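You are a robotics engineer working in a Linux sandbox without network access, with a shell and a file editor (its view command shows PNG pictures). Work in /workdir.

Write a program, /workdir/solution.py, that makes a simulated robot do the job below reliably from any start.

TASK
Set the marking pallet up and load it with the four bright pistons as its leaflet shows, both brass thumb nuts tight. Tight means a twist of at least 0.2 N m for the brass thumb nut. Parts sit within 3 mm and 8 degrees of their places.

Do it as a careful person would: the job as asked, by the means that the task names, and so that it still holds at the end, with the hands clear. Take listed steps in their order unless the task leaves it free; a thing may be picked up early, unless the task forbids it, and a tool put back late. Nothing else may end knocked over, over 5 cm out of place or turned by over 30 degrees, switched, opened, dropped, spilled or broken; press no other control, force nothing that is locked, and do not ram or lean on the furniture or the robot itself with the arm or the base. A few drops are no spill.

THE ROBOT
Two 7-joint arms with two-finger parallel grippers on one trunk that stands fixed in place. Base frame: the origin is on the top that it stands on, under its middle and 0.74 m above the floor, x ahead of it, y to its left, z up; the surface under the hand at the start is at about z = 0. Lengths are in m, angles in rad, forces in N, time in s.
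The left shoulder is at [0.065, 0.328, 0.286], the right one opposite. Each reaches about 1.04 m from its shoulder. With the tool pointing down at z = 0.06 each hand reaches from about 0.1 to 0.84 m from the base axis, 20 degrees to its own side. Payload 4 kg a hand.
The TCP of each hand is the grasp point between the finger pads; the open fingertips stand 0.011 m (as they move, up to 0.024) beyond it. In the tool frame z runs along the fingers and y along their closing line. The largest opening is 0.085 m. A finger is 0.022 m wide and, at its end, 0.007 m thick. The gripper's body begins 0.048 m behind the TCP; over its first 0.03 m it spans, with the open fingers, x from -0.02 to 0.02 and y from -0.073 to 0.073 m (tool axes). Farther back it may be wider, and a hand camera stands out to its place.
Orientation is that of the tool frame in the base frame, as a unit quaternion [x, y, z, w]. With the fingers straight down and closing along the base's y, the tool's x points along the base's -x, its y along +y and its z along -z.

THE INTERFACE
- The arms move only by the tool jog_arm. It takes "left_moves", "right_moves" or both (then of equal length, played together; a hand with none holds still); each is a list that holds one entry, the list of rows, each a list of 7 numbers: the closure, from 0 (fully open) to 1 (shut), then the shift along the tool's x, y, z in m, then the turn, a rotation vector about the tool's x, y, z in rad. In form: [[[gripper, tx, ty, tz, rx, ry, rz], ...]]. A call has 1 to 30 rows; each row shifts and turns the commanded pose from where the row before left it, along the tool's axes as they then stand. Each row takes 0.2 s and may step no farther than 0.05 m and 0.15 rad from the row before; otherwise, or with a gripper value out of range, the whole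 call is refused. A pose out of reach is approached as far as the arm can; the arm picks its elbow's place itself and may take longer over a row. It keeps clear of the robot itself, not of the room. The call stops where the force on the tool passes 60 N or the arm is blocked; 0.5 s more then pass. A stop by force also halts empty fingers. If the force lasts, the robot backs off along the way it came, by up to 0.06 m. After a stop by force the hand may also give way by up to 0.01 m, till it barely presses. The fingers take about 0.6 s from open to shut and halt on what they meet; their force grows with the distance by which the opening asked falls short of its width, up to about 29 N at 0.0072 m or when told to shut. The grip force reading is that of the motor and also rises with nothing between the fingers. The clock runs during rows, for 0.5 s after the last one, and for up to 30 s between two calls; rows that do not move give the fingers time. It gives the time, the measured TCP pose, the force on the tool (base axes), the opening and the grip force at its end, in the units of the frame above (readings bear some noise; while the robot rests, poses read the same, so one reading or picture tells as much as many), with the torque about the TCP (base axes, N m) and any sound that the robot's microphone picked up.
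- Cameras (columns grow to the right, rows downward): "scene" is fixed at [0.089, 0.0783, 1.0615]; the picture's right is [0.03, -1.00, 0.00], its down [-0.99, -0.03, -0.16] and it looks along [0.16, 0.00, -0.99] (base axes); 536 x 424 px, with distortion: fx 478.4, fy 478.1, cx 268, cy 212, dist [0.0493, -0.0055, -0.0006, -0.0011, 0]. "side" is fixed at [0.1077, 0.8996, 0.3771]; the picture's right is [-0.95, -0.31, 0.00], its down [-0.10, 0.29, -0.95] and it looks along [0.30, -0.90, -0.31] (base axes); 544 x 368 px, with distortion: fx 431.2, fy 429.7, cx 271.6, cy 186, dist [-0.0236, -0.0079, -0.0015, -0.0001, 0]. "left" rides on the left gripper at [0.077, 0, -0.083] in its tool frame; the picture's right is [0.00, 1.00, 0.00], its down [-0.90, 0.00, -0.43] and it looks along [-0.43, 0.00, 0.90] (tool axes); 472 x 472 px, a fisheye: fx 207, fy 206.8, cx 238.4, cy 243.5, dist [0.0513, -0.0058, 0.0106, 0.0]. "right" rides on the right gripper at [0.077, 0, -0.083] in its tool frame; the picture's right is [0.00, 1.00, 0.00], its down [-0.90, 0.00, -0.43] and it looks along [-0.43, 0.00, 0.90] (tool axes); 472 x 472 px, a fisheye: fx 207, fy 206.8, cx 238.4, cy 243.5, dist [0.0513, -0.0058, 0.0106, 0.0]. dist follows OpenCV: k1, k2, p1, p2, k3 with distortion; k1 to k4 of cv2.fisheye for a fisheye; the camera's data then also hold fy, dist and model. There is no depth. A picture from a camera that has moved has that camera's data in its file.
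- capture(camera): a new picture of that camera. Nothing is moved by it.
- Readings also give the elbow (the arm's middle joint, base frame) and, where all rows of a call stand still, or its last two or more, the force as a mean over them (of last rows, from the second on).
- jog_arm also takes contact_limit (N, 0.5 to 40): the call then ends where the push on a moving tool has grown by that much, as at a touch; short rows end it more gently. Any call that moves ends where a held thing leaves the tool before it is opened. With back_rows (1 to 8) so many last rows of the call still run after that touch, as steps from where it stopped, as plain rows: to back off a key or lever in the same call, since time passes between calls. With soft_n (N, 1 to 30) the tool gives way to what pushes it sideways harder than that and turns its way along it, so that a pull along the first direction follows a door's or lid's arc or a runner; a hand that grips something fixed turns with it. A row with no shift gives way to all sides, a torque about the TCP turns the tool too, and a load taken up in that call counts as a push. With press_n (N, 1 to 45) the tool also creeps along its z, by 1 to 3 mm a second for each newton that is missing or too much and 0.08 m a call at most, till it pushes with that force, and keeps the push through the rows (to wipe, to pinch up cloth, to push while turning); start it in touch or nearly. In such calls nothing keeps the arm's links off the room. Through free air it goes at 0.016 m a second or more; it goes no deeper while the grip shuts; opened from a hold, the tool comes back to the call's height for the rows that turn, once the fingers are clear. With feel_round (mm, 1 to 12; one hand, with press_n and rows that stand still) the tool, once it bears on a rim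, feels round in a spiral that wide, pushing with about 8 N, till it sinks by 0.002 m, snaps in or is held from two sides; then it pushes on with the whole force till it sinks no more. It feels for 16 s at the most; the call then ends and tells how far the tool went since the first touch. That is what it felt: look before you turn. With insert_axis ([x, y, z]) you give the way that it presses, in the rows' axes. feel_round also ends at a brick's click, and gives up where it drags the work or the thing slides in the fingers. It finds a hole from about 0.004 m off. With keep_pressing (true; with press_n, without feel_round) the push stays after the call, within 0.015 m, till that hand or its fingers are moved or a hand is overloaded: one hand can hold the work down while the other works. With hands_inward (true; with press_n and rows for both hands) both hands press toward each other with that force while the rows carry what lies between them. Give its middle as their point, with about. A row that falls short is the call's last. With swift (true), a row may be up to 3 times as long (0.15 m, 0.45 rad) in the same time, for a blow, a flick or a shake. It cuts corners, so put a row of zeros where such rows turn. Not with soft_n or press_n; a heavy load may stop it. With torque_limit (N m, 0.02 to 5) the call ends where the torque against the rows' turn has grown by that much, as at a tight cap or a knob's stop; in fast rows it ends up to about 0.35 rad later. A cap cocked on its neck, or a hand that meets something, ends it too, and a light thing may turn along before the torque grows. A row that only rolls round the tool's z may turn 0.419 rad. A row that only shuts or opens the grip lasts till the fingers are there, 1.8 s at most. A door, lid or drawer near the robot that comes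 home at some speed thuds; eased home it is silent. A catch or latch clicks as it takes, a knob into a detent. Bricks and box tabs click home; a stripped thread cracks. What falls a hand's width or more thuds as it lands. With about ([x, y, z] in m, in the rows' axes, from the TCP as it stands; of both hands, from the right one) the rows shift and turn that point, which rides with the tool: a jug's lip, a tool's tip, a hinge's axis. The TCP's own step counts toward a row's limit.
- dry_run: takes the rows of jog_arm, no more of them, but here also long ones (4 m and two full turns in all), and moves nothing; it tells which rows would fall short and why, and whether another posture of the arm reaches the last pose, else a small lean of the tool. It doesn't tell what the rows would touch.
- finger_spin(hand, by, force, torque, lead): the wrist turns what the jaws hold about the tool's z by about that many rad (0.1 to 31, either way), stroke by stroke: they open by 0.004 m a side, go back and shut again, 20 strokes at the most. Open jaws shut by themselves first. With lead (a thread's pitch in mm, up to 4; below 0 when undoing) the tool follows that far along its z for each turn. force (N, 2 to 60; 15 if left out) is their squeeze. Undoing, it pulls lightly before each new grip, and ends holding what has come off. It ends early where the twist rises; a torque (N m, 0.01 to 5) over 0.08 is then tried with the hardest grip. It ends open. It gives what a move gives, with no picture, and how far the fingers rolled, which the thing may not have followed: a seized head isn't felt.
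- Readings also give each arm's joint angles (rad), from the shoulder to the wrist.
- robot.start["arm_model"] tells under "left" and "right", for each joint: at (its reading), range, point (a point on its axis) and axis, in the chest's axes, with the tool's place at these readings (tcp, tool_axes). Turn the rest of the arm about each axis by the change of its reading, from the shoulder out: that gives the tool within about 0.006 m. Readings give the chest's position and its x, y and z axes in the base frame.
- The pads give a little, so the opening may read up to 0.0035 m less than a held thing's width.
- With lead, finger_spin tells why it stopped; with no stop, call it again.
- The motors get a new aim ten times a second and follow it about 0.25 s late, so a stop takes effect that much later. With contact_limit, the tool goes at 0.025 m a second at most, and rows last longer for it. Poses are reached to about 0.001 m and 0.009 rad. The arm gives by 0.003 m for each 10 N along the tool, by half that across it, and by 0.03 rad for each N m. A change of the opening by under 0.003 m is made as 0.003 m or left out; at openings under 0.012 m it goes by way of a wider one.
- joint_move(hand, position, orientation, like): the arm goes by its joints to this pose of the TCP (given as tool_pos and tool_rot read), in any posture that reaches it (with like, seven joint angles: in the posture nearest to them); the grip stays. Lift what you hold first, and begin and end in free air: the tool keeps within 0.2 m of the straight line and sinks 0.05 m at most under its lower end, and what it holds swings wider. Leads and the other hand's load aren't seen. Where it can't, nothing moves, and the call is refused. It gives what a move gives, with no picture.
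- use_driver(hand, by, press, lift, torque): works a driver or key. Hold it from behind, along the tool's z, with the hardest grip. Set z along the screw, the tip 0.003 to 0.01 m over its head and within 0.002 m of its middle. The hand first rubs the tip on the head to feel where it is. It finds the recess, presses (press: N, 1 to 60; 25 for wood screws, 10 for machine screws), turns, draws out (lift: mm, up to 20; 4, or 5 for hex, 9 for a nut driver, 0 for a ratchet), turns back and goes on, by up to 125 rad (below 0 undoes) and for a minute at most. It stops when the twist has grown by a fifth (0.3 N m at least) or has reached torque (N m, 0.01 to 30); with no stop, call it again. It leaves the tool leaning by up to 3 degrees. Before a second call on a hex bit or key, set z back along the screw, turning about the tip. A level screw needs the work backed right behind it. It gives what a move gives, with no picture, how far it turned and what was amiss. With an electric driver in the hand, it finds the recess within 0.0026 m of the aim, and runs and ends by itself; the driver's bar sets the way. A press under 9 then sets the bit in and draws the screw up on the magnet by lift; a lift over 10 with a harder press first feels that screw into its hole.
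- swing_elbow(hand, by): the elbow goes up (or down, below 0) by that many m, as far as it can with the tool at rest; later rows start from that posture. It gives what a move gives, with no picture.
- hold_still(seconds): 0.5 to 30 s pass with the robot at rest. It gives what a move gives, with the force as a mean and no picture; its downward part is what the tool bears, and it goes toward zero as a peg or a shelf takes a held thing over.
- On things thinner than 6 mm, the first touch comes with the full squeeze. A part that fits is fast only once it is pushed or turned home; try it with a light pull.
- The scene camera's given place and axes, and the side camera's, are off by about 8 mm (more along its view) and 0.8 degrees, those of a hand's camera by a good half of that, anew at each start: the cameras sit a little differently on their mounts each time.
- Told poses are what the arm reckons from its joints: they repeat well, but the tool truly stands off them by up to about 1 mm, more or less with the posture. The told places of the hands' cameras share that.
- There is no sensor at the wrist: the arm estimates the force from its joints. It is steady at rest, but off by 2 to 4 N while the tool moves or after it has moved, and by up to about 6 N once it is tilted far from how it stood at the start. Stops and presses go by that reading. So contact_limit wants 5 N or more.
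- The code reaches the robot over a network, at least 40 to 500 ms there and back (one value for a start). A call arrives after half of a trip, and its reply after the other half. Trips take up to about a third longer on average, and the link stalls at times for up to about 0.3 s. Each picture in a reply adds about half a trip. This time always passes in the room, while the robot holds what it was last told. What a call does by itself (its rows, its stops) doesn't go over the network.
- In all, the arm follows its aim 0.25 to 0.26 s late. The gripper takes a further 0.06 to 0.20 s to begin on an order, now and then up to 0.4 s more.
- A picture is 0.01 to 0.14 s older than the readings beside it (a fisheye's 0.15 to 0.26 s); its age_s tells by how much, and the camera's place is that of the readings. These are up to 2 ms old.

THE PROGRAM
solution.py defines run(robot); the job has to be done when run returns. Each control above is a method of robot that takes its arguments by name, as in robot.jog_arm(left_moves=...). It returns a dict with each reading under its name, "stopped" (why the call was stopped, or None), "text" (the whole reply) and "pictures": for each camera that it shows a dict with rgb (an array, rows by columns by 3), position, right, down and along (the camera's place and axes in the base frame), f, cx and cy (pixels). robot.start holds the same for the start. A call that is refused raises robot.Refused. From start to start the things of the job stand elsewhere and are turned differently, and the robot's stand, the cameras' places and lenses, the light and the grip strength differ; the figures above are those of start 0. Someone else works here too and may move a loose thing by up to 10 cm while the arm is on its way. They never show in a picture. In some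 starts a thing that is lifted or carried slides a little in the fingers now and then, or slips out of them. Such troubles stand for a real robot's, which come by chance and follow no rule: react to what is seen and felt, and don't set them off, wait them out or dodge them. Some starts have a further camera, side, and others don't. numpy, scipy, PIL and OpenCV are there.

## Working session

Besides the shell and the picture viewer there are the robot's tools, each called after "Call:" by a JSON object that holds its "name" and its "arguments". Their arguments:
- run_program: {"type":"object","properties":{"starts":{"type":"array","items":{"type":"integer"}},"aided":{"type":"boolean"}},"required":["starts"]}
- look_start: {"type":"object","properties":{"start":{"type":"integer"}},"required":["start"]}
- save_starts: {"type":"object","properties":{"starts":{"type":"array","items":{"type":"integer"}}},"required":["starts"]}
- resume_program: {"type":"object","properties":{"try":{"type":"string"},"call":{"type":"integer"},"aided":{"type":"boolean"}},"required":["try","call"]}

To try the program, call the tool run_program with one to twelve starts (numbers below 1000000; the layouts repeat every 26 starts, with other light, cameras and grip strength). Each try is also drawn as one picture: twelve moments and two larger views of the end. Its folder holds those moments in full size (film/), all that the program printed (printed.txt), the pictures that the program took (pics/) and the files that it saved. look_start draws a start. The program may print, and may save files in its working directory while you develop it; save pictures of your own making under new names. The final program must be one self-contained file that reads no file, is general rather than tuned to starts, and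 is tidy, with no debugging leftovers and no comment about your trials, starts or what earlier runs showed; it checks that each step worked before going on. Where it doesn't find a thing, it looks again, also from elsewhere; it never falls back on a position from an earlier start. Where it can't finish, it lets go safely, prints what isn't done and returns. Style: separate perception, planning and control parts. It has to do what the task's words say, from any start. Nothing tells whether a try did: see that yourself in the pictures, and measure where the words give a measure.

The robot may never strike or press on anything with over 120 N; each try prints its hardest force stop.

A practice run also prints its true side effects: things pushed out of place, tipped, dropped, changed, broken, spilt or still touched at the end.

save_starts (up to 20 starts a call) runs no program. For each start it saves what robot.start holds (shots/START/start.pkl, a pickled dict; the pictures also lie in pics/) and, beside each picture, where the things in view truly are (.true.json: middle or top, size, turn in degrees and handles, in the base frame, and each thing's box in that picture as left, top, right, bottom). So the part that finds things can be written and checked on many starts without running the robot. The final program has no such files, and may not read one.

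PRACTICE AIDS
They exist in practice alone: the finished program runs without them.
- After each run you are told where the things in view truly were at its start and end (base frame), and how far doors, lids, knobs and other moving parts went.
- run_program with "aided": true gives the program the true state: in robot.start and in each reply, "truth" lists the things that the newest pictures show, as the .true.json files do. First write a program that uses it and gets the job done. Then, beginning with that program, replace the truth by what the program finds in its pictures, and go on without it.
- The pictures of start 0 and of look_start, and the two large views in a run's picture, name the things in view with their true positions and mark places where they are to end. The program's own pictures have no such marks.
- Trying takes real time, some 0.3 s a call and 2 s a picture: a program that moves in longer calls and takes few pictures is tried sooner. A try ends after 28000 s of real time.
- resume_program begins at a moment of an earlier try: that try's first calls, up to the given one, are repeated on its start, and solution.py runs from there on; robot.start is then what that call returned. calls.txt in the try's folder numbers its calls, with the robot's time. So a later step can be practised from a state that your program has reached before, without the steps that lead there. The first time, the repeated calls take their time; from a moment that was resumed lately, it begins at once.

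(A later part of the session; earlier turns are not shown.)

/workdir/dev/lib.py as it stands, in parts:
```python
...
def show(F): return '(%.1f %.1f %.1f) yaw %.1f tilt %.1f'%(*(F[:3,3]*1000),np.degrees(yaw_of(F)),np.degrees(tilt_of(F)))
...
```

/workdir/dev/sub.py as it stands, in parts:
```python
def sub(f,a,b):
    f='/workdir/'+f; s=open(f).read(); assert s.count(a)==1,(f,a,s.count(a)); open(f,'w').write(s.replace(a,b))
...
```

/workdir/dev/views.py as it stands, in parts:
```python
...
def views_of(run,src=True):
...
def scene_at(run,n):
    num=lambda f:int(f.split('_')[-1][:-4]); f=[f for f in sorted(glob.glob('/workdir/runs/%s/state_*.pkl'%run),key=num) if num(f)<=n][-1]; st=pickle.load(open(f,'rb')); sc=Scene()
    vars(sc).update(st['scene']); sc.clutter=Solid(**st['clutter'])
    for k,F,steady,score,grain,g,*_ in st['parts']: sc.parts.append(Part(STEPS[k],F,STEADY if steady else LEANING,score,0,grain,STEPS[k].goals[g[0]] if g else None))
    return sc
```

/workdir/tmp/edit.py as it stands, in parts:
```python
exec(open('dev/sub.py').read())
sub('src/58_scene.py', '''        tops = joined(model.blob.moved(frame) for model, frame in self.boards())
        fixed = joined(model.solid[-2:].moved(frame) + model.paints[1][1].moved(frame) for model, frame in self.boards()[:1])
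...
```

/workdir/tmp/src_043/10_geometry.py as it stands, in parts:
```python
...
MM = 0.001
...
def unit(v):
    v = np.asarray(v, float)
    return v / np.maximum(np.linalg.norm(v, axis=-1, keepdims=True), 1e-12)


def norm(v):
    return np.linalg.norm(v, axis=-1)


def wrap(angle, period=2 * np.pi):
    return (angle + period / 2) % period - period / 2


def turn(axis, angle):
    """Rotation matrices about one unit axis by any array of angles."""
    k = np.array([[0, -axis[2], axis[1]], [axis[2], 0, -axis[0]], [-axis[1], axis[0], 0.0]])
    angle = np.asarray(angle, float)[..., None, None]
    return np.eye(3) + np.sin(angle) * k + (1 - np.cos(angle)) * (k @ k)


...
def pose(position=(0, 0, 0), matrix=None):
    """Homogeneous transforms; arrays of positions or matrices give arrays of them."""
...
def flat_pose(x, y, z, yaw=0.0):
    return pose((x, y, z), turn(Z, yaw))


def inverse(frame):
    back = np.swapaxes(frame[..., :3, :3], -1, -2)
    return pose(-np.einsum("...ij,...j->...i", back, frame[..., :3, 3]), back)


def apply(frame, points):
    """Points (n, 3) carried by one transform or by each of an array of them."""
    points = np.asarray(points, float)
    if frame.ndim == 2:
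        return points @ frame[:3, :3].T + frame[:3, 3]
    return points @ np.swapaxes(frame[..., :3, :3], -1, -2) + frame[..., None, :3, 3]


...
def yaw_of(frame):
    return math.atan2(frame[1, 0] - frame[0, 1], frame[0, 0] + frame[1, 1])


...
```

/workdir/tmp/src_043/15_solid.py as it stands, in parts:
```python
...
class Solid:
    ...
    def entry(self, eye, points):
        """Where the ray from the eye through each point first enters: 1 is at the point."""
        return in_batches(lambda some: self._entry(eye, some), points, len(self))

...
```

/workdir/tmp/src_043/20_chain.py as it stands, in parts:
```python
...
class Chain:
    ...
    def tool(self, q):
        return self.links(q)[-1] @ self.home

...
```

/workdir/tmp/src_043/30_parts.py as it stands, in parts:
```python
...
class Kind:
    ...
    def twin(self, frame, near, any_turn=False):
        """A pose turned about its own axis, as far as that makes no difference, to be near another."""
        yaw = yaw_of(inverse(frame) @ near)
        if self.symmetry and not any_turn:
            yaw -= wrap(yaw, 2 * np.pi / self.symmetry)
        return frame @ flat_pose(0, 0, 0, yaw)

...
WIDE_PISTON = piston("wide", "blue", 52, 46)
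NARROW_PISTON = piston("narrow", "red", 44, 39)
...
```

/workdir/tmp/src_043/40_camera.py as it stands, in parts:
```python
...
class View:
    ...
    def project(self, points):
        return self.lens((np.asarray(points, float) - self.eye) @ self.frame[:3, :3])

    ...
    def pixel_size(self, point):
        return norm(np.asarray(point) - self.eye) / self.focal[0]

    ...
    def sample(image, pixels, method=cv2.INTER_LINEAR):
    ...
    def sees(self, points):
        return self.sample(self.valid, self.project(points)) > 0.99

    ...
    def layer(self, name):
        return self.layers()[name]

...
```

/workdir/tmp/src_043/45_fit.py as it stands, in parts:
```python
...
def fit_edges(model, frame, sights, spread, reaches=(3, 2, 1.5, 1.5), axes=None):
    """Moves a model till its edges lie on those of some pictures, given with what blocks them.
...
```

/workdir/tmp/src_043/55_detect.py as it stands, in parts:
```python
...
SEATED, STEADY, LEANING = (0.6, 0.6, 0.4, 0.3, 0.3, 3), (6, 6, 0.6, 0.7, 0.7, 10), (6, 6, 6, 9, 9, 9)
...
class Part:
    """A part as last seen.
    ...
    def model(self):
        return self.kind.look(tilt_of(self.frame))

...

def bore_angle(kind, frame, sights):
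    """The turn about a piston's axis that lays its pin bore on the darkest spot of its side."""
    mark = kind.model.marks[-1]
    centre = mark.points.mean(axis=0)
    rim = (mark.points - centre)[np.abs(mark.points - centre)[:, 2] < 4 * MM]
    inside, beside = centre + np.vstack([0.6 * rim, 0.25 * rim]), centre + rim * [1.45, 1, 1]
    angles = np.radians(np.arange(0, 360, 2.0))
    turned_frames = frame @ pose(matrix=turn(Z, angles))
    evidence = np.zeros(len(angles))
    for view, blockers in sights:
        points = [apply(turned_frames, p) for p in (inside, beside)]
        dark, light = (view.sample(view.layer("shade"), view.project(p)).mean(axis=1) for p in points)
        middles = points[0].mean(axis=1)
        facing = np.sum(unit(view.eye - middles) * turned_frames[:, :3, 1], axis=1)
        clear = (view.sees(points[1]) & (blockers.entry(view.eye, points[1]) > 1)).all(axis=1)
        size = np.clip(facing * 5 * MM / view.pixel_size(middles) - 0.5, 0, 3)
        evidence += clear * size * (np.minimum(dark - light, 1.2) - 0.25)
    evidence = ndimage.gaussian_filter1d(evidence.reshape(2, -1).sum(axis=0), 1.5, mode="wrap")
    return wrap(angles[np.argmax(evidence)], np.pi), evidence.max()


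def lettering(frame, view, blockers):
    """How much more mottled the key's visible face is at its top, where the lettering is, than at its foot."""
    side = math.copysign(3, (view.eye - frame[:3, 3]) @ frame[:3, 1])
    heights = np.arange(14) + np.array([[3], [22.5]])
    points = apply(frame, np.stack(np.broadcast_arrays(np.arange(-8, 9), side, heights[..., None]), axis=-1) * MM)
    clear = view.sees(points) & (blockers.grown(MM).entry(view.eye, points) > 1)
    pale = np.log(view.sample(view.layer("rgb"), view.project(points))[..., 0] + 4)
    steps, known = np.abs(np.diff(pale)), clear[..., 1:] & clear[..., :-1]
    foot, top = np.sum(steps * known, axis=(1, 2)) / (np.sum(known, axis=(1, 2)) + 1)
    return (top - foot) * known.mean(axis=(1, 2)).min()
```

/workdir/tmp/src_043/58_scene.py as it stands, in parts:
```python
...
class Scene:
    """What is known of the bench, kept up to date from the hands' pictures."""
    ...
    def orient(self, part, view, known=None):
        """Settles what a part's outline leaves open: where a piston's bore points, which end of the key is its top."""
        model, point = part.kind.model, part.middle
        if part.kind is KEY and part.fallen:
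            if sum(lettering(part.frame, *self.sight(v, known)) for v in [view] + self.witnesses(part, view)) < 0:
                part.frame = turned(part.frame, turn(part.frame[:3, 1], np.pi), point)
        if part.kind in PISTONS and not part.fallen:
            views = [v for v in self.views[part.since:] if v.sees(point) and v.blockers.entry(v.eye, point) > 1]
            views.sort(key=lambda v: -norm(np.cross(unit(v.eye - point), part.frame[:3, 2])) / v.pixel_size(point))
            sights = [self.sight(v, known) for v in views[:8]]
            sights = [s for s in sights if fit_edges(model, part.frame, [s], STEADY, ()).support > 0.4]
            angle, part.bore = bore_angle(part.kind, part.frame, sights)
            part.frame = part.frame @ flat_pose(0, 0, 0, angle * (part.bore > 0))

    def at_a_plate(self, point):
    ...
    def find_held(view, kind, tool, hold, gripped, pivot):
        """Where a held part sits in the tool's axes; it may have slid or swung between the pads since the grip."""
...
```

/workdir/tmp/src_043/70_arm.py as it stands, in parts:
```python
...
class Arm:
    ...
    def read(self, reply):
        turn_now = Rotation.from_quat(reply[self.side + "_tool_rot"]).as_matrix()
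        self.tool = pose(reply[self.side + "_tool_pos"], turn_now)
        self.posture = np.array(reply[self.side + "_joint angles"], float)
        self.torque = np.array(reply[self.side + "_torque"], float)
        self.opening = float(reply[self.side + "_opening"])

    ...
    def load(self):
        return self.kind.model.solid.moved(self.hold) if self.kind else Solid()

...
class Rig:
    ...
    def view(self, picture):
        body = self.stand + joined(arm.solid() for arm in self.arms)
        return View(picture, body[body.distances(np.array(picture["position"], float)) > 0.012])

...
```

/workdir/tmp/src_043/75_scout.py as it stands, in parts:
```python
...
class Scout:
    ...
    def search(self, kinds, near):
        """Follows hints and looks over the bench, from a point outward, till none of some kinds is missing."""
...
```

```bash
cd /workdir; cat dev/views.py; cat dev/pic.py; ls runs/042_start220 | head -30; awk '/== PICK (wide|narrow)/{p=1} /== PICK key/{p=0} p' runs/042_start220/printed.txt | head -36 | cut -c1-140; grep -n "def layer" -A32 src/40_camera.py
```

```text
"""views_of(run) -> {call: View} with the calibrated mounts and robot blockers, without replaying"""
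exec(open('/workdir/dev/replay.py').read())
import re
def views_of(run,src=True):
    d='/workdir/runs/'+run; log=load_log(d)
    if 'View' not in globals(): load_code(d,src)
    sts=sorted(glob.glob(d+'/state_*.pkl'),key=lambda f:int(f.split('_')[-1][:-4])); st=pickle.load(open(sts[-1],'rb'))
    off=int(re.search(r'#(\d+)',open(d+'/printed.txt').read()).group(1))-1
    class R: start={**st['start'],**log[0][2]}
    rig=Rig(R); out={}
    for n,(name,kw,r) in enumerate(log):
        if isinstance(r,str) or n==0: continue
        if name!='capture':
            for a in rig.arms: a.read(r)
            continue
        (cam,p),=decode(r)['pictures'].items()
        if cam not in st['arms'] or st['arms'][cam]['mount'] is None: continue
        v=rig.view(p); v.frame=v.told@st['arms'][cam]['mount']; v.trust=1; a=[a for a in rig.arms if a.side==cam][0]; v.tool=a.tool; v.opening=a.opening; out[n+off]=v
    return out
def scene_at(run,n):
    num=lambda f:int(f.split('_')[-1][:-4]); f=[f for f in sorted(glob.glob('/workdir/runs/%s/state_*.pkl'%run),key=num) if num(f)<=n][-1]; st=pickle.load(open(f,'rb')); sc=Scene()
    vars(sc).update(st['scene']); sc.clutter=Solid(**st['clutter'])
    for k,F,steady,score,grain,g,*_ in st['parts']: sc.parts.append(Part(STEPS[k],F,STEADY if steady else LEANING,score,0,grain,STEPS[k].goals[g[0]] if g else None))
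    return sc
"""python3 dev/pic.py run call1 call2 ... [--crop x0 y0 x1 y1] -> tmp/p.png"""
import sys; exec(open('/workdir/dev/replay.py').read())
a=sys.argv[1:]; box=None
if '--crop' in a: i=a.index('--crop'); box=[int(v) for v in a[i+1:i+5]]; a=a[:i]
d='/workdir/runs/'+a[0]; log=load_log(d); import re
off=0
m=re.search(r'#(\d+)',open(d+'/printed.txt').read()); off=int(m.group(1))-1
ims=[]
for n in a[1:]:
    name,kw,r=log[int(n)-off]; im=cv2.imread(PICS[list(r['pictures'].values())[0]['rgb']])
    if box: im=im[box[1]:box[3],box[0]:box[2]]
    s=(1500//min(len(a)-1,3) if len(a)>2 else 900)/im.shape[1]; im=cv2.resize(im,None,fx=s,fy=s,interpolation=cv2.INTER_CUBIC)
    im=(255*(im/255.)**.75).astype(np.uint8); cv2.putText(im,n,(5,22),0,.7,(0,0,255),2); ims.append(im)
c=min(3,len(ims))
while len(ims)%c: ims.append(0*ims[0])
cv2.imwrite('/workdir/tmp/p.png',np.vstack([np.hstack(ims[i:i+c]) for i in range(0,len(ims),c)]))
calls.txt
film
film.png
log_00.pkl
log_01.pkl
log_02.pkl
log_03.pkl
pics
printed.txt
solution.py
state_023.pkl
state_044.pkl
state_071.pkl
state_093.pkl
state_119.pkl
state_143.pkl
state_166.pkl
state_188.pkl
state_224.pkl
state_247.pkl
state_275.pkl
state_297.pkl
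state_324.pkl
state_353.pkl
state_377.pkl
state_403.pkl
state_430.pkl
state_450.pkl
state_466.pkl
state_489.pkl
== PICK wide piston (145.3 155.1 -0.0) yaw 25.7 tilt 0.0 sc 1.10 gr 0.93 S bore 1.9 left cost 1.0 pitch 15 grip 0 goal 2.4s
  #225 l joint  [310.1 196.4 130.6] e F[ 2.5 -1.4 -0.9] op 85.1 t 586 
  #226 l joint  [154.6 135.7 117.1] e F[ 2.9 -2.3 -1.7] op 85.1 t 591 
  #227 l jog_a  [154.7 135.8 117. ] e[0.1 0.  0. ] F[ 2.9 -2.6 -1.5] op 78.4 t 592 
  #228 capture
     focus wide piston (145.3 154.6 -0.0) yaw 23.6 tilt 0.0 sc 1.07 gr 0.84 S bore 1.5 d [-0.2 -0.4  0. ] r [ 0.  -0.  -2.1]
  #229 l jog_a  [154.7 135.8 117.1] e[0.1 0.5 0.1] F[ 2.8 -2.5 -1.5] op 78.4 t 595 
  #230 l jog_a {'contact_limit': 9} [146.9 151.9  49.3] e[ 0.1  0.2 -0. ] F[ 1.3 -0.5  0.1] op 78.4 t 599 
  #231 capture
     focus wide piston (144.6 156.1 -0.0) yaw 23.4 tilt 0.0 sc 0.89 gr 0.56 S bore 2.8 d [-0.1  1.6 -0. ] r [ 0.  -0.  -0.2]
  #232 l jog_a {'contact_limit': 9} [146.1 153.1  49.1] e[ 0.1 -0.  -0.2] F[ 1.4 -0.6 -0.3] op 78.4 t 601 
  #233 l jog_a  [146.3 153.   49.3] e[ 0.3 -0.1 -0. ] F[ 1.3 -0.5 -0.5] op 52.2 t 603 
  #234 l jog_a  [146.1 153.8 114.9] e[0.1 0.7 0.6] F[ 2.5 -2.1 -2. ] op 52.2 t 605 
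== PUT (343.8 262.3 24.0) yaw 87.3 tilt 0.0 cost 0.5
  #235 l joint  [252.8 174.9 169.2] e F[-0.2 -1.3 -2.9] op 52.2 t 608 
  #236 l joint  [347.1 261.7 169.1] e F[ 0.  -1.  -1.3] op 52.2 t 610 
  #237 l jog_a  [346.9 262.  168.8] e[-0.2 -0.3 -0.3] F[ 0.3 -1.1 -1.4] op 52.2 t 611 
  #238 capture
     held sup 0.84 n 267 shift [-0.1  0.4  0.1] rot [ 0.2  0.  -0.1]
     pallet sup 0.85 n 573 d [-0.1 -0.2  0.1] r [-0.  -0.  -0.1]
  #239 l jog_a  [347.  262.  168.8] e[-0.1 -0.7 -0.3] F[ 0.3 -1.2 -1.5] op 52.2 t 613 
  #240 l jog_a {'contact_limit': 12} [346.8 262.5  97.7] e[-0.3 -0.2 -0.4] F[ 1.   0.  -0.9] op 52.2 t 617 
  #241 capture
     held sup 0.85 n 268 shift [0.1 0.3 0.1] rot [-0.1 -0.1  0.1]
     pallet sup 0.86 n 420 d [ 0.2 -0.   0.3] r [-0. -0.  0.]
  #242 l jog_a  [345.9 262.3  93.3] e[-1.2 -0.6 -0. ] F[ 0.9  0.  -0.6] op 52.2 t 619 
  #243 l jog_a {'contact_limit': 8} [347.  262.6  73.6] e[-0.1 -0.3  2.3] F[ 0.  -0.7  5.2] op 52.2 t 621 
  #244 l jog_a  [346.9 262.6  73.5] e[-0.2 -0.3  2.2] F[ 0.7 -0.6 -0.2] op 61.2 t 623 
  #245 l jog_a  [346.4 262.7 121. ] e[-0.7 -0.2 -0.3] F[-0.2  0.   0.1] op 61.2 t 625 
  #246 capture
     seated wide piston (343.5 262.3 23.8) yaw 87.3 tilt 0.2 sc 0.93 gr 0.88 S bore 0.0 vs release d [-0.   0.1 -0.2] r [ 0.1 -0.1 -0. ] vs 
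     pallet sup 0.85 n 556 d [-0.  -0.1  0.1] r [ 0.  -0.1 -0. ]
  #247 l jog_a  [346.  262.7 168.6] e[-1.1 -0.2 -0.5] F[ 0.4 -1.1 -1.4] op 61.2 t 627 
== STATE 247 wide piston
== PICK wide piston (220.7 25.0 -0.0) yaw 24.0 tilt 0.0 sc 1.06 gr 1.32 S bore 2.1 left cost 1.1 pitch 15 grip 0 goal 1.8s
  #248 l joint  [318.4 126.2 141.6] e F[ 0.9 -0.6 -0.5] op 61.2 t 633 
112:    def layer(self, name):
113-        return self.layers()[name]
114-
115-    @functools.lru_cache(maxsize=KEPT)
116:    def layers(self):
117-        """How much each pixel looks like each colour; shade and slate only count as differences."""
118-        rgb = self.bytes.astype(np.float32)
119-        red, green, blue = np.moveaxis(np.log(cv2.GaussianBlur(rgb, (0, 0), 0.6) + 4), -1, 0)
120-        warm, gold, light = red - green, green - blue, np.maximum(np.maximum(red, green), blue)
121-        grey = ramp(np.abs(warm + gold), 0.34, 0.16) * ramp(np.abs(warm), 0.22, 0.1)
122-        wood = ramp(warm, 0.06, 0.11) * ramp(warm, 0.4, 0.3) * ramp(gold, 0.08, 0.14) * ramp(gold, 0.5, 0.4)
123-        lit = (wood > 0.9) & (self.valid > 0)
124-        light -= np.percentile(light[lit], 75) if lit.any() else light.mean()
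125-        return {
126-            "rgb": rgb,
127-            "red": ramp(warm, 0.35, 0.75) * ramp(gold - warm, 0.1, -0.1),
128-            "blue": ramp(-warm - gold, 0.3, 0.7) * ramp(gold, -0.05, -0.2),
129-            "yellow": ramp(gold, 0.45, 0.85) * ramp(gold - warm, 0.1, 0.3) * ramp(warm, -0.2, -0.05),
130-            "green": ramp(np.minimum(-warm, gold), 0.12, 0.32),
131-            "grey": grey * ramp(light, -0.75, -0.45),
132-            "silver": grey * ramp(light, -0.52, -0.28),
133-            "shade": -1.2 * light,
134-            "slate": 0.6 * grey - light,
135-            "dark": grey * ramp(light, -0.2, -0.5),
136-            "wood": wood * ramp(light, -0.75, -0.5),
137-            "paper": ramp(warm, 0.13, 0.08) * ramp(np.abs(gold), 0.3, 0.22) * ramp(light, -0.1, 0.15),
138-        }
```

```bash
cd /workdir; cat > dev/bore.py <<'E'
"""collects the held views of pistons in run 042 with their true yaw error"""
import sys; sys.argv=sys.argv[:1]
exec(open('/workdir/dev/views.py').read())
END={211:(177,[(236,558,178),(316,555,177),(240,638,-4),(320,635,178)]),215:(-88,[(246,109,91),(326,111,-89),(248,29,-88),(328,31,-90)]),
217:(-3,[(290,599,-6),(212,603,-2),(286,519,176),(206,524,175)]),220:(-93,[(344,263,-89),(265,267,-91),(348,342,-92),(268,346,-95)]),
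226:(-90,[(305,99,-87),(385,99,89),(305,20,89),(385,19,91)]),210:(-179,[(334,548,-1),(253,547,-180),(334,469,5),(255,467,-177)])}
CASES=[]
for s,(pal,ps) in END.items():
    run='042_start%d'%s; V=views_of(run); L=open('/workdir/runs/%s/printed.txt'%run).read().split('\n')
    kind=None; call=0
    for l in L:
        m=re.match(r'  #(\d+)',l)
        if m: call=int(m.group(1))
        if l.startswith('== PICK'): kind=WIDE_PISTON if 'wide' in l else NARROW_PISTON if 'narrow' in l else None; held=[]; focus=[]
        if kind and 'held sup' in l: held.append(call)
        m=re.search(r'(focus|seated) \w+ piston \(([-\d.]+) ([-\d.]+) ([-\d.]+)\) yaw ([-\d.]+)',l)
        if kind and m:
            x,y,z,yaw=map(float,m.groups()[1:])
            if m.group(1)=='focus': focus.append((call,flat_pose(x*MM,y*MM,z*MM,math.radians(yaw)))); continue
            t=min(ps,key=lambda p:math.hypot(p[0]-x,p[1]-y)); err=math.degrees(wrap(math.radians(t[2]-yaw),np.pi))
            rel=inverse(V[held[-1]].tool); seat=flat_pose(x*MM,y*MM,z*MM,math.radians(yaw))
            hold=inverse(V[focus[-1][0]].tool)@focus[-1][1]; hold[1,3]=0
            views=[V[c] for c in held]; frames=[]
            for v in views:
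                v.blockers0=v.blockers
                f=Scene.find_held(v,kind,v.tool,hold,hold,np.zeros(3)); frames.append(v.tool@f.frame)
            CASES.append(dict(s=s,kind=kind,err=err,views=views,frames=frames,calls=held,focus=[(V[c],F) for c,F in focus],after=(V[call],seat))); kind=None
E
cat > tmp/b1.py <<'E'
exec(open('/workdir/dev/bore.py').read())
tiles=[]
for c in CASES:
    v,F,k=c['views'][0],c['frames'][0],c['kind']; sc=k.width/0.052
    F=F@flat_pose(0,0,0,math.radians(c['err']))
    if (v.eye-F[:3,3])@F[:3,1]<0: F=F@flat_pose(0,0,0,np.pi)
    a,h=np.meshgrid(np.radians(np.linspace(-50,50,200)),np.linspace(46,0,120)*MM*sc)
    P=apply(F,np.stack([-np.sin(a)*k.width/2,np.cos(a)*k.width/2,h],-1)); im=v.sample(v.layer('rgb'),v.project(P))
    im=(255*(im/255.)**.75).astype(np.uint8)[...,::-1].copy(); im[::6,100]=(0,0,255); cv2.putText(im,'%d %.0f'%(c['s'],c['err']),(2,12),0,.4,(0,255,0),1); tiles.append(im)
cv2.imwrite('/workdir/tmp/p.png',np.vstack([np.hstack(tiles[i:i+6]) for i in range(0,24,6)]))
print(len(CASES))
E
time python3 tmp/b1.py
```

```text
Traceback (most recent call last):
  File "/workdir/tmp/b1.py", line 1, in <module>
    exec(open('/workdir/dev/bore.py').read())
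    ~~~~^^^^^^^^^^^^^^^^^^^^^^^^^^^^^^^^^^^^^
  File "<string>", line 9, in <module>
FileNotFoundError: [Errno 2] No such file or directory: '/workdir/runs/<function run at 0x7fad3ea5c680>/printed.txt'

real	0m2.576s
user	0m2.574s
sys	0m0.140s
```

```bash
cd /workdir; sed -i "s/run='042_start%d'%s; V=views_of(run); L=open('\/workdir\/runs\/%s\/printed.txt'%run)/rn='042_start%d'%s; V=views_of(rn); L=open('\/workdir\/runs\/%s\/printed.txt'%rn)/" dev/bore.py; time python3 tmp/b1.py
```

```text
Traceback (most recent call last):
  File "/workdir/tmp/b1.py", line 1, in <module>
    exec(open('/workdir/dev/bore.py').read())
    ~~~~^^^^^^^^^^^^^^^^^^^^^^^^^^^^^^^^^^^^^
  File "<string>", line 26, in <module>
  File "sol", line 3192, in g
  File "sol", line 3207, in <lambda>
TypeError: Scene.find_held() missing 1 required positional argument: 'pivot'

real	0m2.581s
user	0m2.628s
sys	0m0.144s
```

```bash
cd /workdir; sed -i "s/f=Scene.find_held(v,kind/f=FH(v,kind/" dev/bore.py; grep -n "def load_code" -A10 dev/replay.py; grep -n "find_held" dev/hooks.py dev/*.py | head -5
```

```text
31:def load_code(d,src=False):
32-    text=open(d+'/solution.py').read()
33-    if src:
34-        import build; text=build.source()+'\nRESUME=None\n'+open('/workdir/dev/hooks.py').read()
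35-    exec(compile(text,'sol','exec'),globals())
36-    lib=open('/workdir/dev/lib.py').read()
37-    exec(lib[lib.index('def crop('):],globals())
38-def play(d,upto=10**6,quiet=True):
39-    with contextlib.redirect_stdout(io.StringIO() if quiet else sys.stdout):
40-        try: run(Fake(d,upto))
41-        except End: pass
dev/hooks.py:56:_held = Scene.find_held
dev/hooks.py:57:Scene.find_held = lambda sc, *a: _held(*a)
dev/hooks.py:58:trace(Scene, 'find_held', lambda r, t, sc, v, k, tool, hold, *a: print('     held sup %.2f n %d' % (r.support, r.counts[0]), 'shift', ((apply(r.frame, k.model.middle) - apply(hold, k.model.middle)) * 1000).round(1), 'rot', np.degrees(rotvec(r.frame[:3, :3] @ hold[:3, :3].T)).round(1)))
dev/collect.py:11:trace(Scene,'find_held',lambda r,t,sc,v,k,tool,hold: OB.append([('D',(DEV['n'],'held',STEPS.index(k),tool@r.frame)),pk(v),('S',vars(v.blockers))]))
dev/hooks.py:56:_held = Scene.find_held
```

```bash
cd /workdir; sed -i "s/f=FH(v,kind/f=_held(v,kind/" dev/bore.py; time python3 tmp/b1.py
```

```text
24
real	0m17.144s
user	0m16.984s
sys	0m0.304s
```

View /workdir/tmp/p.png

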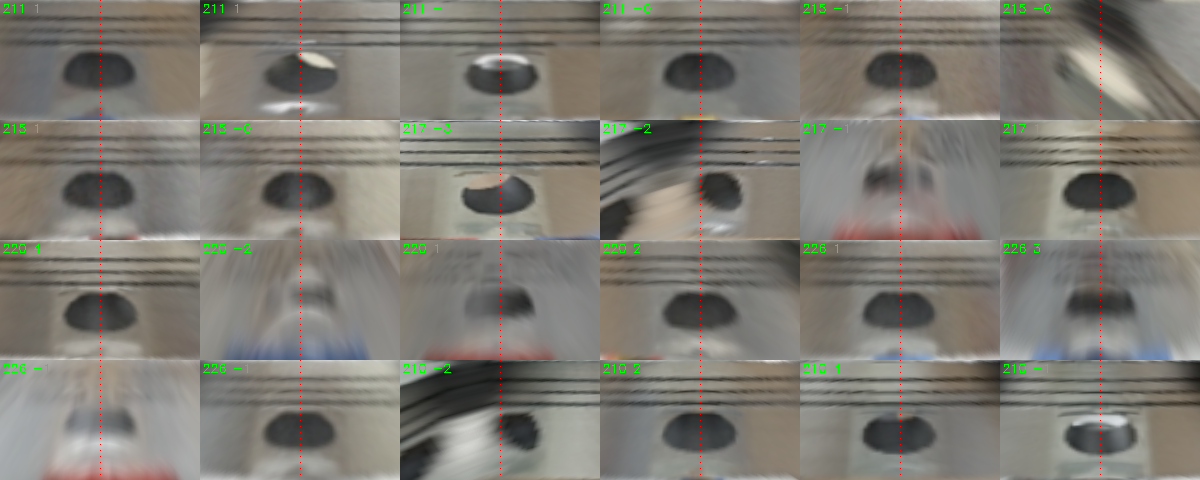

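```bash
cd /workdir; sed -i "s/CASES.append(dict(s=s,/CASES.append(dict(before=[V[c] for c in V if c<=focus[-1][0]],s=s,/" dev/bore.py
grep -n "def fit_edges" -A42 src/45_fit.py; grep -n "^STEADY\|^LEANING\|^SEATED" src/*.py; cat > tmp/b2.py <<'E'
exec(open('/workdir/dev/bore.py').read())
import pickle
OUT=[]
for c in CASES:
    k=c['kind']; F=c['focus'][-1][1]; point=apply(F,k.model.middle)
    views=[v for v in c['before'] if v.sees(point) and v.blockers.entry(v.eye,point)>1]
    views.sort(key=lambda v:-norm(np.cross(unit(v.eye-point),Z))/v.pixel_size(point))
    sights=[(v,v.blockers) for v in views[:8]]
    c['sights']=[s for s in sights if fit_edges(k.model,F,[s],STEADY,()).support>0.4]
    c['own']=[fit_edges(k.model,F,[s],STEADY,(3,2,1.5)).frame for s in c['sights']]
    c['F']=F
def evidence(kind,frame,view,blockers,angles,depth,half,gapr,rows):
    s=kind.width/52
    z=np.array(rows)[:,None]; x=np.sqrt(half**2-z**2)*np.array([-1,1])
    def pts(f): return np.stack(np.broadcast_arrays(x+f*np.sign(x),depth,19.5+z),-1).reshape(-1,3)*s
    fr=frame@pose(matrix=turn(Z,angles))
    P=[apply(fr,pts(f)) for f in (-gapr,gapr)]
    dark,light=(view.sample(view.layer('shade'),view.project(p)) for p in P)
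    step=np.clip(dark-light,-0.2,0.6).reshape(len(angles),-1,2).mean(axis=1).sum(axis=1)
    mid=P[0].mean(axis=1)
    facing=np.sum(unit(view.eye-mid)*fr[:,:3,1],axis=1)
    clear=(view.sees(P[1])&(blockers.entry(view.eye,P[1])>1)).all(axis=1)
    size=np.clip(facing*5*MM/view.pixel_size(mid)-0.5,0,3)
    return step,size,clear
def est(c,own=True,depth=24,half=7.5,gapr=1.3,rows=(-3,-1.5,0,1.5,3),held=False):
    A=np.radians(np.arange(-10,10.1,0.5)); E=np.zeros(len(A))
    S=list(zip(c['sights'],c['own'])) if not held else [((v,v.blockers),F) for v,F in zip(c['views'],c['frames'])]
    for (v,b),G in S:
        G=G if own else c['F']
        if not held: G=c['kind'].twin(G,c['F'],True)
        for flip in (0,np.pi):
            st,size,clear=evidence(c['kind'],G,v,b,A+flip,depth,half,gapr,rows)
            E+=st*size[len(A)//2]*clear.all()
    E=ndimage.gaussian_filter1d(E,2,mode='nearest')
    return np.degrees(A[np.argmax(E)])-c['err'],E.max()
def rep(name,r): e=np.array([x[0] for x in r]); print(name,'rms %.2f max %.1f'%(np.sqrt(np.mean(e**2)),np.abs(e).max()),e.round(0).astype(int).tolist())
rep('now',[(-c['err'],) for c in CASES])
rep('old est own',[(np.degrees(0),) for c in CASES])
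for own in (False,True):
  for depth in (22,23,24,25):
    for half in (7,8): rep('own %d depth %d half %d'%(own,depth,half),[est(c,own,depth,half) for c in CASES])
r=[est(c,held=True) for c in CASES]; rep('held',r); print([round(x[1],1) for x in r])
E
time python3 tmp/b2.py
```

```text
125:def fit_edges(model, frame, sights, spread, reaches=(3, 2, 1.5, 1.5), axes=None):
126-    """Moves a model till its edges lie on those of some pictures, given with what blocks them.
127-
128-    spread is the prior's standard deviation (mm and degrees) along and about the given axes; each
129-    round searches as many pixels as its reach, and with no round the pose is only judged.
130-    """
131-    spread = np.concatenate([np.array(spread[:3]) * MM, np.radians(spread[3:])]) + 1e-7
132-    anchor = pose(apply(frame, model.middle), np.eye(3) if axes is None else axes)
133-    total = np.zeros(6)
134-    edges = [] if reaches else [find_edges(view, model, frame, blockers, 1.5) for view, blockers in sights]
135-    for reach in reaches:
136-        edges = [find_edges(view, model, frame, blockers, reach) for view, blockers in sights]
137-        weights = np.concatenate([e.found * e.weights for e in edges])
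138-        step = robust_step(np.vstack([e.jacobian(anchor) for e in edges]),
139-                           np.concatenate([e.offsets for e in edges]), weights, spread, total, reach / 2)
140-        frame = anchor @ twist(step) @ inverse(anchor) @ frame
141-        for e in edges:
142-            e.offsets -= e.jacobian(anchor) @ step
143-        anchor[:3, 3] = apply(frame, model.middle)
144-        total += step
145-    return Fit(frame, [e.support() for e in edges], [e.weights.sum() for e in edges])
src/55_detect.py:5:SEATED, STEADY, LEANING = (0.6, 0.6, 0.4, 0.3, 0.3, 3), (6, 6, 0.6, 0.7, 0.7, 10), (6, 6, 6, 9, 9, 9)
now rms 1.80 max 4.3 [-1, -1, 1, 0, 1, 0, -1, 0, 3, 2, 1, -1, -4, 2, -1, -2, -1, -3, 1, 1, 2, -2, -4, 1]
old est own rms 0.00 max 0.0 [0, 0, 0, 0, 0, 0, 0, 0, 0, 0, 0, 0, 0, 0, 0, 0, 0, 0, 0, 0, 0, 0, 0, 0]
own 0 depth 22 half 7 rms 2.00 max 5.7 [2, -2, 2, 1, -1, -2, 0, -1, -1, 3, -2, 1, 0, 6, 2, 2, -1, 2, 1, -2, -1, -1, -2, -3]
own 0 depth 22 half 8 rms 2.38 max 6.7 [3, -3, 1, 2, 0, -3, 0, -1, 0, 4, -2, 1, 0, 7, 3, 3, -1, 2, 1, -3, 0, 0, -2, -2]
own 0 depth 23 half 7 rms 1.13 max 3.2 [1, -1, 1, 1, 0, -1, 0, -1, -1, 1, -1, 0, 0, 3, 0, 0, -1, 0, 1, -1, 0, -1, -2, -2]
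own 0 depth 23 half 8 rms 1.38 max 4.7 [1, -2, 1, 1, 0, 0, 0, -1, 0, 1, -1, 0, 0, 5, 0, 1, -1, 2, 0, -1, 0, -1, -2, -1]
own 0 depth 24 half 7 rms 0.86 max 1.8 [0, 0, 1, 1, 0, 0, 0, -1, 0, 1, 0, 0, 0, 2, -2, -1, -1, 1, 1, -1, 1, -1, -2, -1]
own 0 depth 24 half 8 rms 0.85 max 2.3 [0, -1, 1, 1, 0, -1, 0, -1, 0, 1, 0, 0, 0, 2, -1, 0, -1, 1, 0, 0, 1, -1, -2, -1]
own 0 depth 25 half 7 rms 1.24 max 3.7 [-1, 1, 1, 1, 1, -2, 0, -1, 1, 0, 0, -1, 0, 0, -4, -2, 0, 0, 1, 0, 2, -1, -2, -1]
own 0 depth 25 half 8 rms 1.00 max 2.7 [0, 1, 1, 0, 1, -1, 0, -1, 0, 0, 0, 0, 0, 0, -3, -2, 0, 0, 0, 1, 2, -1, -2, 0]
own 1 depth 22 half 7 rms 2.19 max 7.2 [1, -2, 2, 1, -2, -2, 0, -1, 0, 3, -2, 1, 1, 7, 4, 3, -1, 2, 1, -1, -1, 1, 0, -2]
own 1 depth 22 half 8 rms 2.51 max 7.7 [2, -2, 2, 2, -1, 2, 0, -2, 0, 4, -2, 1, 1, 8, 4, 3, -2, 2, 0, -2, -1, 2, 0, -1]
own 1 depth 23 half 7 rms 1.17 max 4.2 [0, -1, 1, 1, -1, -1, 0, -1, 0, 1, -1, 0, 0, 4, 1, 1, -1, 0, 0, -1, -1, 0, -1, -1]
own 1 depth 23 half 8 rms 1.47 max 5.2 [1, -2, 1, 1, -1, 0, 0, -1, 0, 1, -1, 0, 1, 5, 2, 2, -1, 2, 0, 0, -1, 1, -1, 0]
own 1 depth 24 half 7 rms 0.68 max 2.2 [0, 0, 1, 1, 0, 0, 0, -1, 1, 0, 0, 0, 0, 2, -1, 0, -1, 1, 0, 0, 0, 0, -1, 0]
own 1 depth 24 half 8 rms 0.71 max 2.2 [0, 0, 1, 1, 0, -1, 0, -1, 0, 0, 0, 0, 0, 2, 0, 0, -1, 1, 0, 1, 0, 1, -1, 0]
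own 1 depth 25 half 7 rms 1.03 max 2.2 [-1, 1, 1, 1, 0, -2, 0, -1, 2, -1, 1, -1, 0, 1, -2, -1, 0, 0, 0, 1, 1, 1, -1, 1]
own 1 depth 25 half 8 rms 0.80 max 1.9 [-1, 1, 1, 1, 0, 0, 0, -1, 1, 0, 0, 0, 0, 1, -2, -1, 0, -1, 0, 2, 1, 1, -1, 1]
held rms 2.13 max 9.8 [0, 2, 1, 0, 0, -10, -1, -1, -1, 0, 0, 0, 0, 1, -1, 0, -1, 0, 0, 0, 0, 0, -1, 2]
[np.float64(6.4), np.float64(3.4), np.float64(4.1), np.float64(6.2), np.float64(6.7), np.float64(0.0), np.float64(6.8), np.float64(6.7), np.float64(3.9), np.float64(4.4), np.float64(2.4), np.float64(6.6), np.float64(6.3), np.float64(0.8), np.float64(3.5), np.float64(6.3), np.float64(6.4), np.float64(4.0), np.float64(4.0), np.float64(6.5), np.float64(3.7), np.float64(6.2), np.float64(6.2), np.float64(4.6)]
real	0m45.296s
user	0m44.866s
sys	0m0.479s
```

```bash
cd /workdir; python3 - <<'E'
exec(open('dev/sub.py').read())
s=open('src/55_detect.py').read()
a=s.index('def bore_angle'); b=s.index('def lettering')
new='''def bore_rim(kind):
    """The middle of a piston's pin bore, and from there the points of its left and right edges."""
    points = kind.model.marks[-1].points
    rim = points - points.mean(axis=0)
    return points.mean(axis=0), rim[np.abs(rim[:, 2]) < 4 * MM]


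def bore_shades(frames, inside, beside, view, blockers):
    """How dark some points in and beside a piston's pin bore look in some poses, and how well they show."""
    inside, beside = apply(frames, inside), apply(frames, beside)
    dark, light = (view.sample(view.layer("shade"), view.project(points)) for points in (inside, beside))
    middles = inside.mean(axis=1)
    facing = np.sum(unit(view.eye - middles) * frames[:, :3, 1], axis=1)
    clear = (view.sees(beside) & (blockers.entry(view.eye, beside) > 1)).all(axis=1)
    return dark, light, clear * np.clip(facing * 5 * MM / view.pixel_size(middles) - 0.5, 0, 3)


def bore_angle(kind, frame, sights):
    """The turn about a piston's axis that lays its pin bore on the darkest spot of its side."""
    centre, rim = bore_rim(kind)
    inside, beside = centre + np.vstack([0.6 * rim, 0.25 * rim]), centre + rim * [1.45, 1, 1]
    angles = np.radians(np.arange(0, 360, 2.0))
    evidence = np.zeros(len(angles))
    for sight in sights:
        dark, light, weight = bore_shades(frame @ pose(matrix=turn(Z, angles)), inside, beside, *sight)
        evidence += weight * (np.minimum(dark.mean(axis=1) - light.mean(axis=1), 1.2) - 0.25)
    evidence = ndimage.gaussian_filter1d(evidence.reshape(2, -1).sum(axis=0), 1.5, mode="wrap")
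    return wrap(angles[np.argmax(evidence)], np.pi), evidence.max()


def bore_trim(kind, frame, sights):
    """The small further turn that lays the bore's edges on those seen, with the piston fitted to each picture."""
    centre, rim = bore_rim(kind)
    outward = np.sign(rim[:, :1]) * 1.3 * MM * X
    angles = np.radians(np.linspace(-10, 10, 41))
    evidence = -angles ** 2
    for sight in sights:
        own = kind.twin(fit_edges(kind.model, frame, [sight], STEADY, (3, 2, 1.5)).frame, frame, True)
        for side in (0, np.pi):
            frames = own @ pose(matrix=turn(Z, angles + side))
            dark, light, weight = bore_shades(frames, centre + rim - outward, centre + rim + outward, *sight)
            evidence += weight.min() * np.clip(dark - light, -0.2, 0.6).mean(axis=1)
    return angles[np.argmax(ndimage.gaussian_filter1d(evidence, 2, mode="nearest"))]


'''
open('src/55_detect.py','w').write(s[:a]+new+s[b:])
sub('src/58_scene.py','''            part.frame = part.frame @ flat_pose(0, 0, 0, angle * (part.bore > 0))
''','''            if part.bore > 0:
                frame = part.frame @ flat_pose(0, 0, 0, angle)
                part.frame = frame @ flat_pose(0, 0, 0, bore_trim(part.kind, frame, sights))
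''')
E
cat > tmp/b3.py <<'E'
import sys; NAMES=sys.argv[1:]; sys.argv=sys.argv[:1]
exec(open('/workdir/dev/views.py').read())
import json,time
OLD,NEW=[],[]
for rn in NAMES:
    st=int(rn.split('start')[1]); T={}
    for f in glob.glob('/workdir/shots/%d/**/*.true.json'%(st%26),recursive=True):
        j=json.load(open(f)); j=j if isinstance(j,list) else j.get('things',j)
        for t in j:
            if 'bright piston' in t['name']: T[tuple(t['middle'])]=t
    V=views_of(rn); L=open('/workdir/runs/%s/printed.txt'%rn).read().split('\n'); call=0; kind=None; row=[]
    for l in L:
        m=re.match(r'  #(\d+)',l)
        if m: call=int(m.group(1))
        if l.startswith('== PICK'): kind=WIDE_PISTON if 'wide' in l else NARROW_PISTON if 'narrow' in l else None; focus=[]
        m=re.search(r'focus \w+ piston \(([-\d.]+) ([-\d.]+) ([-\d.]+)\) yaw ([-\d.]+) tilt 0.0',l)
        if kind and m:
            x,y,z,yaw=map(float,m.groups()); focus.append(call)
            if len(focus)<2: continue
            F=flat_pose(x*MM,y*MM,z*MM,math.radians(yaw)); point=apply(F,kind.model.middle)
            t=[t for p,t in T.items() if math.hypot(p[0]*1e3-x,p[1]*1e3-y)<3]
            if not t: kind=None; continue
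            true=math.radians([v for k,v in t[0].items() if 'turn' in k][0])
            sc=scene_at(rn,call); sc.views=[V[c] for c in V if c<=call]; me=min(sc.parts,key=lambda p:norm(p.middle-point))
            part=Part(kind,F,STEADY,1,0); t0=time.time(); sc.orient(part,V[call],me)
            o,n=(math.degrees(wrap(a-true,np.pi)) for a in (math.radians(yaw),yaw_of(part.frame)))
            OLD.append(o); NEW.append(n); row.append('%.1f>%.1f(%.1f)'%(o,n,part.bore)); kind=None
    print(rn,row,'%.2fs'%(time.time()-t0),flush=True)
for e in (OLD,NEW): e=np.array(e); print(len(e),'rms %.2f max %.1f mean %.2f'%(np.sqrt(np.mean(e**2)),np.abs(e).max(),e.mean()))
E
head -c 500 $(ls shots/3/pics/*.true.json | head -1); echo; (python3 tmp/b3.py $(ls runs | grep "^042\|^037") > tmp/b3a.txt 2>&1 & python3 tmp/b3.py $(ls runs | grep "^038\|^034\|^041") > tmp/b3b.txt 2>&1; wait); cat tmp/b3a.txt tmp/b3b.txt
```

```text
{"time_s": 0.0, "things": [{"name": "marking pallet", "centre": [0.278, 0.596, 0.045], "size": [0.212, 0.2, 0.09], "yaw": 177.0, "tilt": 0, "foot_top_z": [0.0, 0.09], "box": [161, 234, 248, 326]}, {"name": "blue spigot", "centre": [0.208, 0.905, 0.027], "size": [0.053, 0.078, 0.034], "yaw": -3.0, "tilt": 0, "foot_top_z": [0.01, 0.044], "box": [317, 244, 346, 264]}, {"name": "index pin", "centre": [0.56, 0.882, 0.016], "size": [0.014, 0.014, 0.032], "yaw": -17.0, "tilt": 0, "foot_top_z": [0.0, 0.
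Traceback (most recent call last):
  File "/workdir/tmp/b3.py", line 10, in <module>
    if 'bright piston' in t['name']: T[tuple(t['middle'])]=t
                                             ~^^^^^^^^^^
KeyError: 'middle'
Traceback (most recent call last):
  File "/workdir/tmp/b3.py", line 10, in <module>
    if 'bright piston' in t['name']: T[tuple(t['middle'])]=t
                                             ~^^^^^^^^^^
KeyError: 'middle'
```

```bash
cd /workdir; sed -i "s/t\['middle'\]/t['centre']/; s/if 'turn' in k/if k=='yaw'/" tmp/b3.py; (python3 tmp/b3.py $(ls runs | grep "^042\|^037") > tmp/b3a.txt 2>&1 & python3 tmp/b3.py $(ls runs | grep "^038\|^034\|^041") > tmp/b3b.txt 2>&1; wait); cat tmp/b3a.txt tmp/b3b.txt
```

```text
037_start132 ['0.6>-0.4(9.5)', '0.2>0.2(5.2)', '3.7>0.2(5.8)', '-1.2>0.3(6.3)'] 0.29s
037_start135 ['-1.7>0.3(7.2)', '-1.1>2.9(8.8)', '-1.6>0.4(5.5)', '-3.4>-1.4(3.1)'] 0.29s
037_start139 ['1.6>0.6(12.2)', '-0.5>-0.5(7.0)', '1.0>0.5(7.1)', '-1.6>-0.1(2.2)'] 0.31s
037_start148 ['0.0>0.5(4.9)', '-2.7>-0.7(1.4)', '2.5>0.5(7.3)', '1.0>0.0(9.6)'] 0.33s
037_start149 ['-0.5>0.5(8.0)', '0.6>0.6(7.5)', '-2.7>-0.2(4.6)', '2.3>0.8(9.0)'] 0.25s
037_start155 ['-0.8>0.7(5.8)', '-0.1>0.4(12.4)', '0.7>0.7(10.2)', '0.4>-0.1(4.9)'] 0.30s
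042_start210 ['1.5>0.0(11.7)', '-2.4>0.6(5.6)', '-2.8>0.2(7.8)', '0.4>-0.1(8.0)'] 0.29s
042_start211 ['-0.9>-0.9(10.2)', '0.1>1.1(4.2)', '0.4>-0.1(16.1)', '-0.1>0.4(9.5)'] 0.27s
042_start215 ['1.2>-0.3(6.2)', '0.6>0.1(4.2)', '-0.5>0.0(10.5)', '0.4>-0.6(11.9)'] 0.30s
042_start217 ['3.0>1.5(13.2)', '0.7>-1.3(11.8)', '1.0>0.0(11.4)', '-1.2>-0.2(2.9)'] 0.28s
042_start220 ['-3.6>-0.1(3.1)', '2.1>2.1(5.8)', '-0.4>-0.4(11.1)', '-2.0>-1.0(8.5)'] 0.29s
042_start226 ['-0.2>0.3(7.0)', '-2.9>0.6(1.5)', '0.8>0.3(6.9)', '0.9>0.4(12.4)'] 0.30s
48 rms 1.66 max 3.7 mean -0.15
48 rms 0.77 max 2.9 mean 0.19
Traceback (most recent call last):
  File "/workdir/tmp/b3.py", line 28, in <module>
    print(rn,row,'%.2fs'%(time.time()-t0),flush=True)
                                      ^^
NameError: name 't0' is not defined. Did you mean: 't'?
```

```bash
cd /workdir; sed -i "s/^OLD,NEW=\[\],\[\]/OLD,NEW=[],[]; t0=0/" tmp/b3.py; (python3 tmp/b3.py $(ls runs | grep "^038\|^039") > tmp/b3a.txt 2>&1 & python3 tmp/b3.py $(ls runs | grep "^036\|^041") > tmp/b3b.txt 2>&1; wait); cut -c1-150 tmp/b3a.txt tmp/b3b.txt
```

```text
038_start158 ['0.7>-0.3(8.5)', '0.5>0.0(6.3)', '2.2>0.2(0.6)'] 0.26s
038_start162 ['1.9>0.9(3.4)', '-1.9>0.6(5.2)', '-2.6>-0.6(10.6)', '-2.0>0.0(6.9)', '2.3>0.8(16.0)'] 0.29s
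038_start169 ['-0.3>-0.3(12.0)', '2.5>1.0(8.0)', '-0.3>0.7(6.2)', '-0.6>-0.6(9.4)'] 0.27s
038_start170 ['1.8>0.8(0.5)', '0.4>0.4(5.2)', '0.4>-0.1(10.1)', '-2.5>-1.0(7.6)'] 0.37s
038_start175 ['-3.8>0.2(9.0)', '0.1>0.6(14.8)', '-1.0>-0.5(14.1)', '-1.0>0.0(5.6)'] 0.29s
038_start181 ['-1.6>-10.1(2.8)', '-1.6>-0.6(11.5)', '-1.0>-1.0(10.3)', '1.6>-0.4(3.4)'] 0.35s
039_start156 ['-0.2>0.3(8.8)', '-0.2>0.3(4.3)', '1.8>0.3(5.7)', '1.9>-0.1(8.7)'] 0.29s
039_start159 ['0.6>-0.4(11.2)', '4.2>1.2(1.6)', '1.3>1.3(4.3)', '3.0>0.0(11.3)'] 0.30s
039_start163 ['1.8>1.3(4.2)', '-2.4>-0.4(6.8)', '0.7>0.2(8.7)', '0.4>-0.1(12.1)'] 0.32s
039_start167 ['-1.4>-1.4(9.5)', '-3.2>0.3(6.7)', '1.5>0.0(11.0)', '-0.3>0.7(12.3)'] 0.30s
039_start171 ['-1.5>-0.5(9.7)', '0.3>-0.2(7.8)', '-2.4>-0.4(14.0)', '-1.1>-0.1(3.3)'] 0.31s
039_start179 ['-5.1>-0.6(5.4)', '-2.2>-0.7(7.2)', '-1.4>0.6(3.3)'] 0.43s
47 rms 1.92 max 5.1 mean -0.21
47 rms 1.60 max 10.1 mean -0.16
036_start104 ['0.6>0.1(8.0)', '-0.0>-0.0(6.9)', '2.1>-0.4(10.6)'] 0.28s
036_start105 [] 7.14s
036_start107 ['-0.4>0.6(13.8)', '-0.4>0.1(14.1)', '0.9>-0.1(11.6)', '3.1>0.1(4.1)'] 0.26s
036_start111 [] 9.45s
036_start117 ['3.7>0.2(7.3)', '-0.7>-0.2(12.6)', '1.9>-0.1(8.2)', '-2.1>-0.1(8.8)'] 0.31s
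041_start188 ['2.2>0.7(6.9)', '-1.9>0.6(5.1)', '2.6>1.1(13.1)', '-1.8>0.2(5.3)'] 0.26s
041_start189 [] 5.56s
041_start190 ['0.7>-0.8(12.0)', '-2.7>-0.2(6.3)', '-0.1>0.4(8.5)', '0.2>0.2(8.6)'] 0.34s
041_start191 ['1.9>1.4(9.4)', '2.2>-0.8(9.0)', '1.3>0.3(9.9)', '0.0>-0.5(3.2)'] 0.36s
041_start194 ['-0.8>0.7(12.4)', '-2.9>0.6(5.5)', '-0.5>-0.5(11.9)', '-3.0>-0.5(1.7)'] 0.29s
041_start200 ['-0.1>-0.1(5.8)', '2.5>1.0(5.8)', '1.1>0.1(6.6)'] 0.32s
30 rms 1.82 max 3.7 mean 0.32
30 rms 0.55 max 1.4 mean 0.14
```

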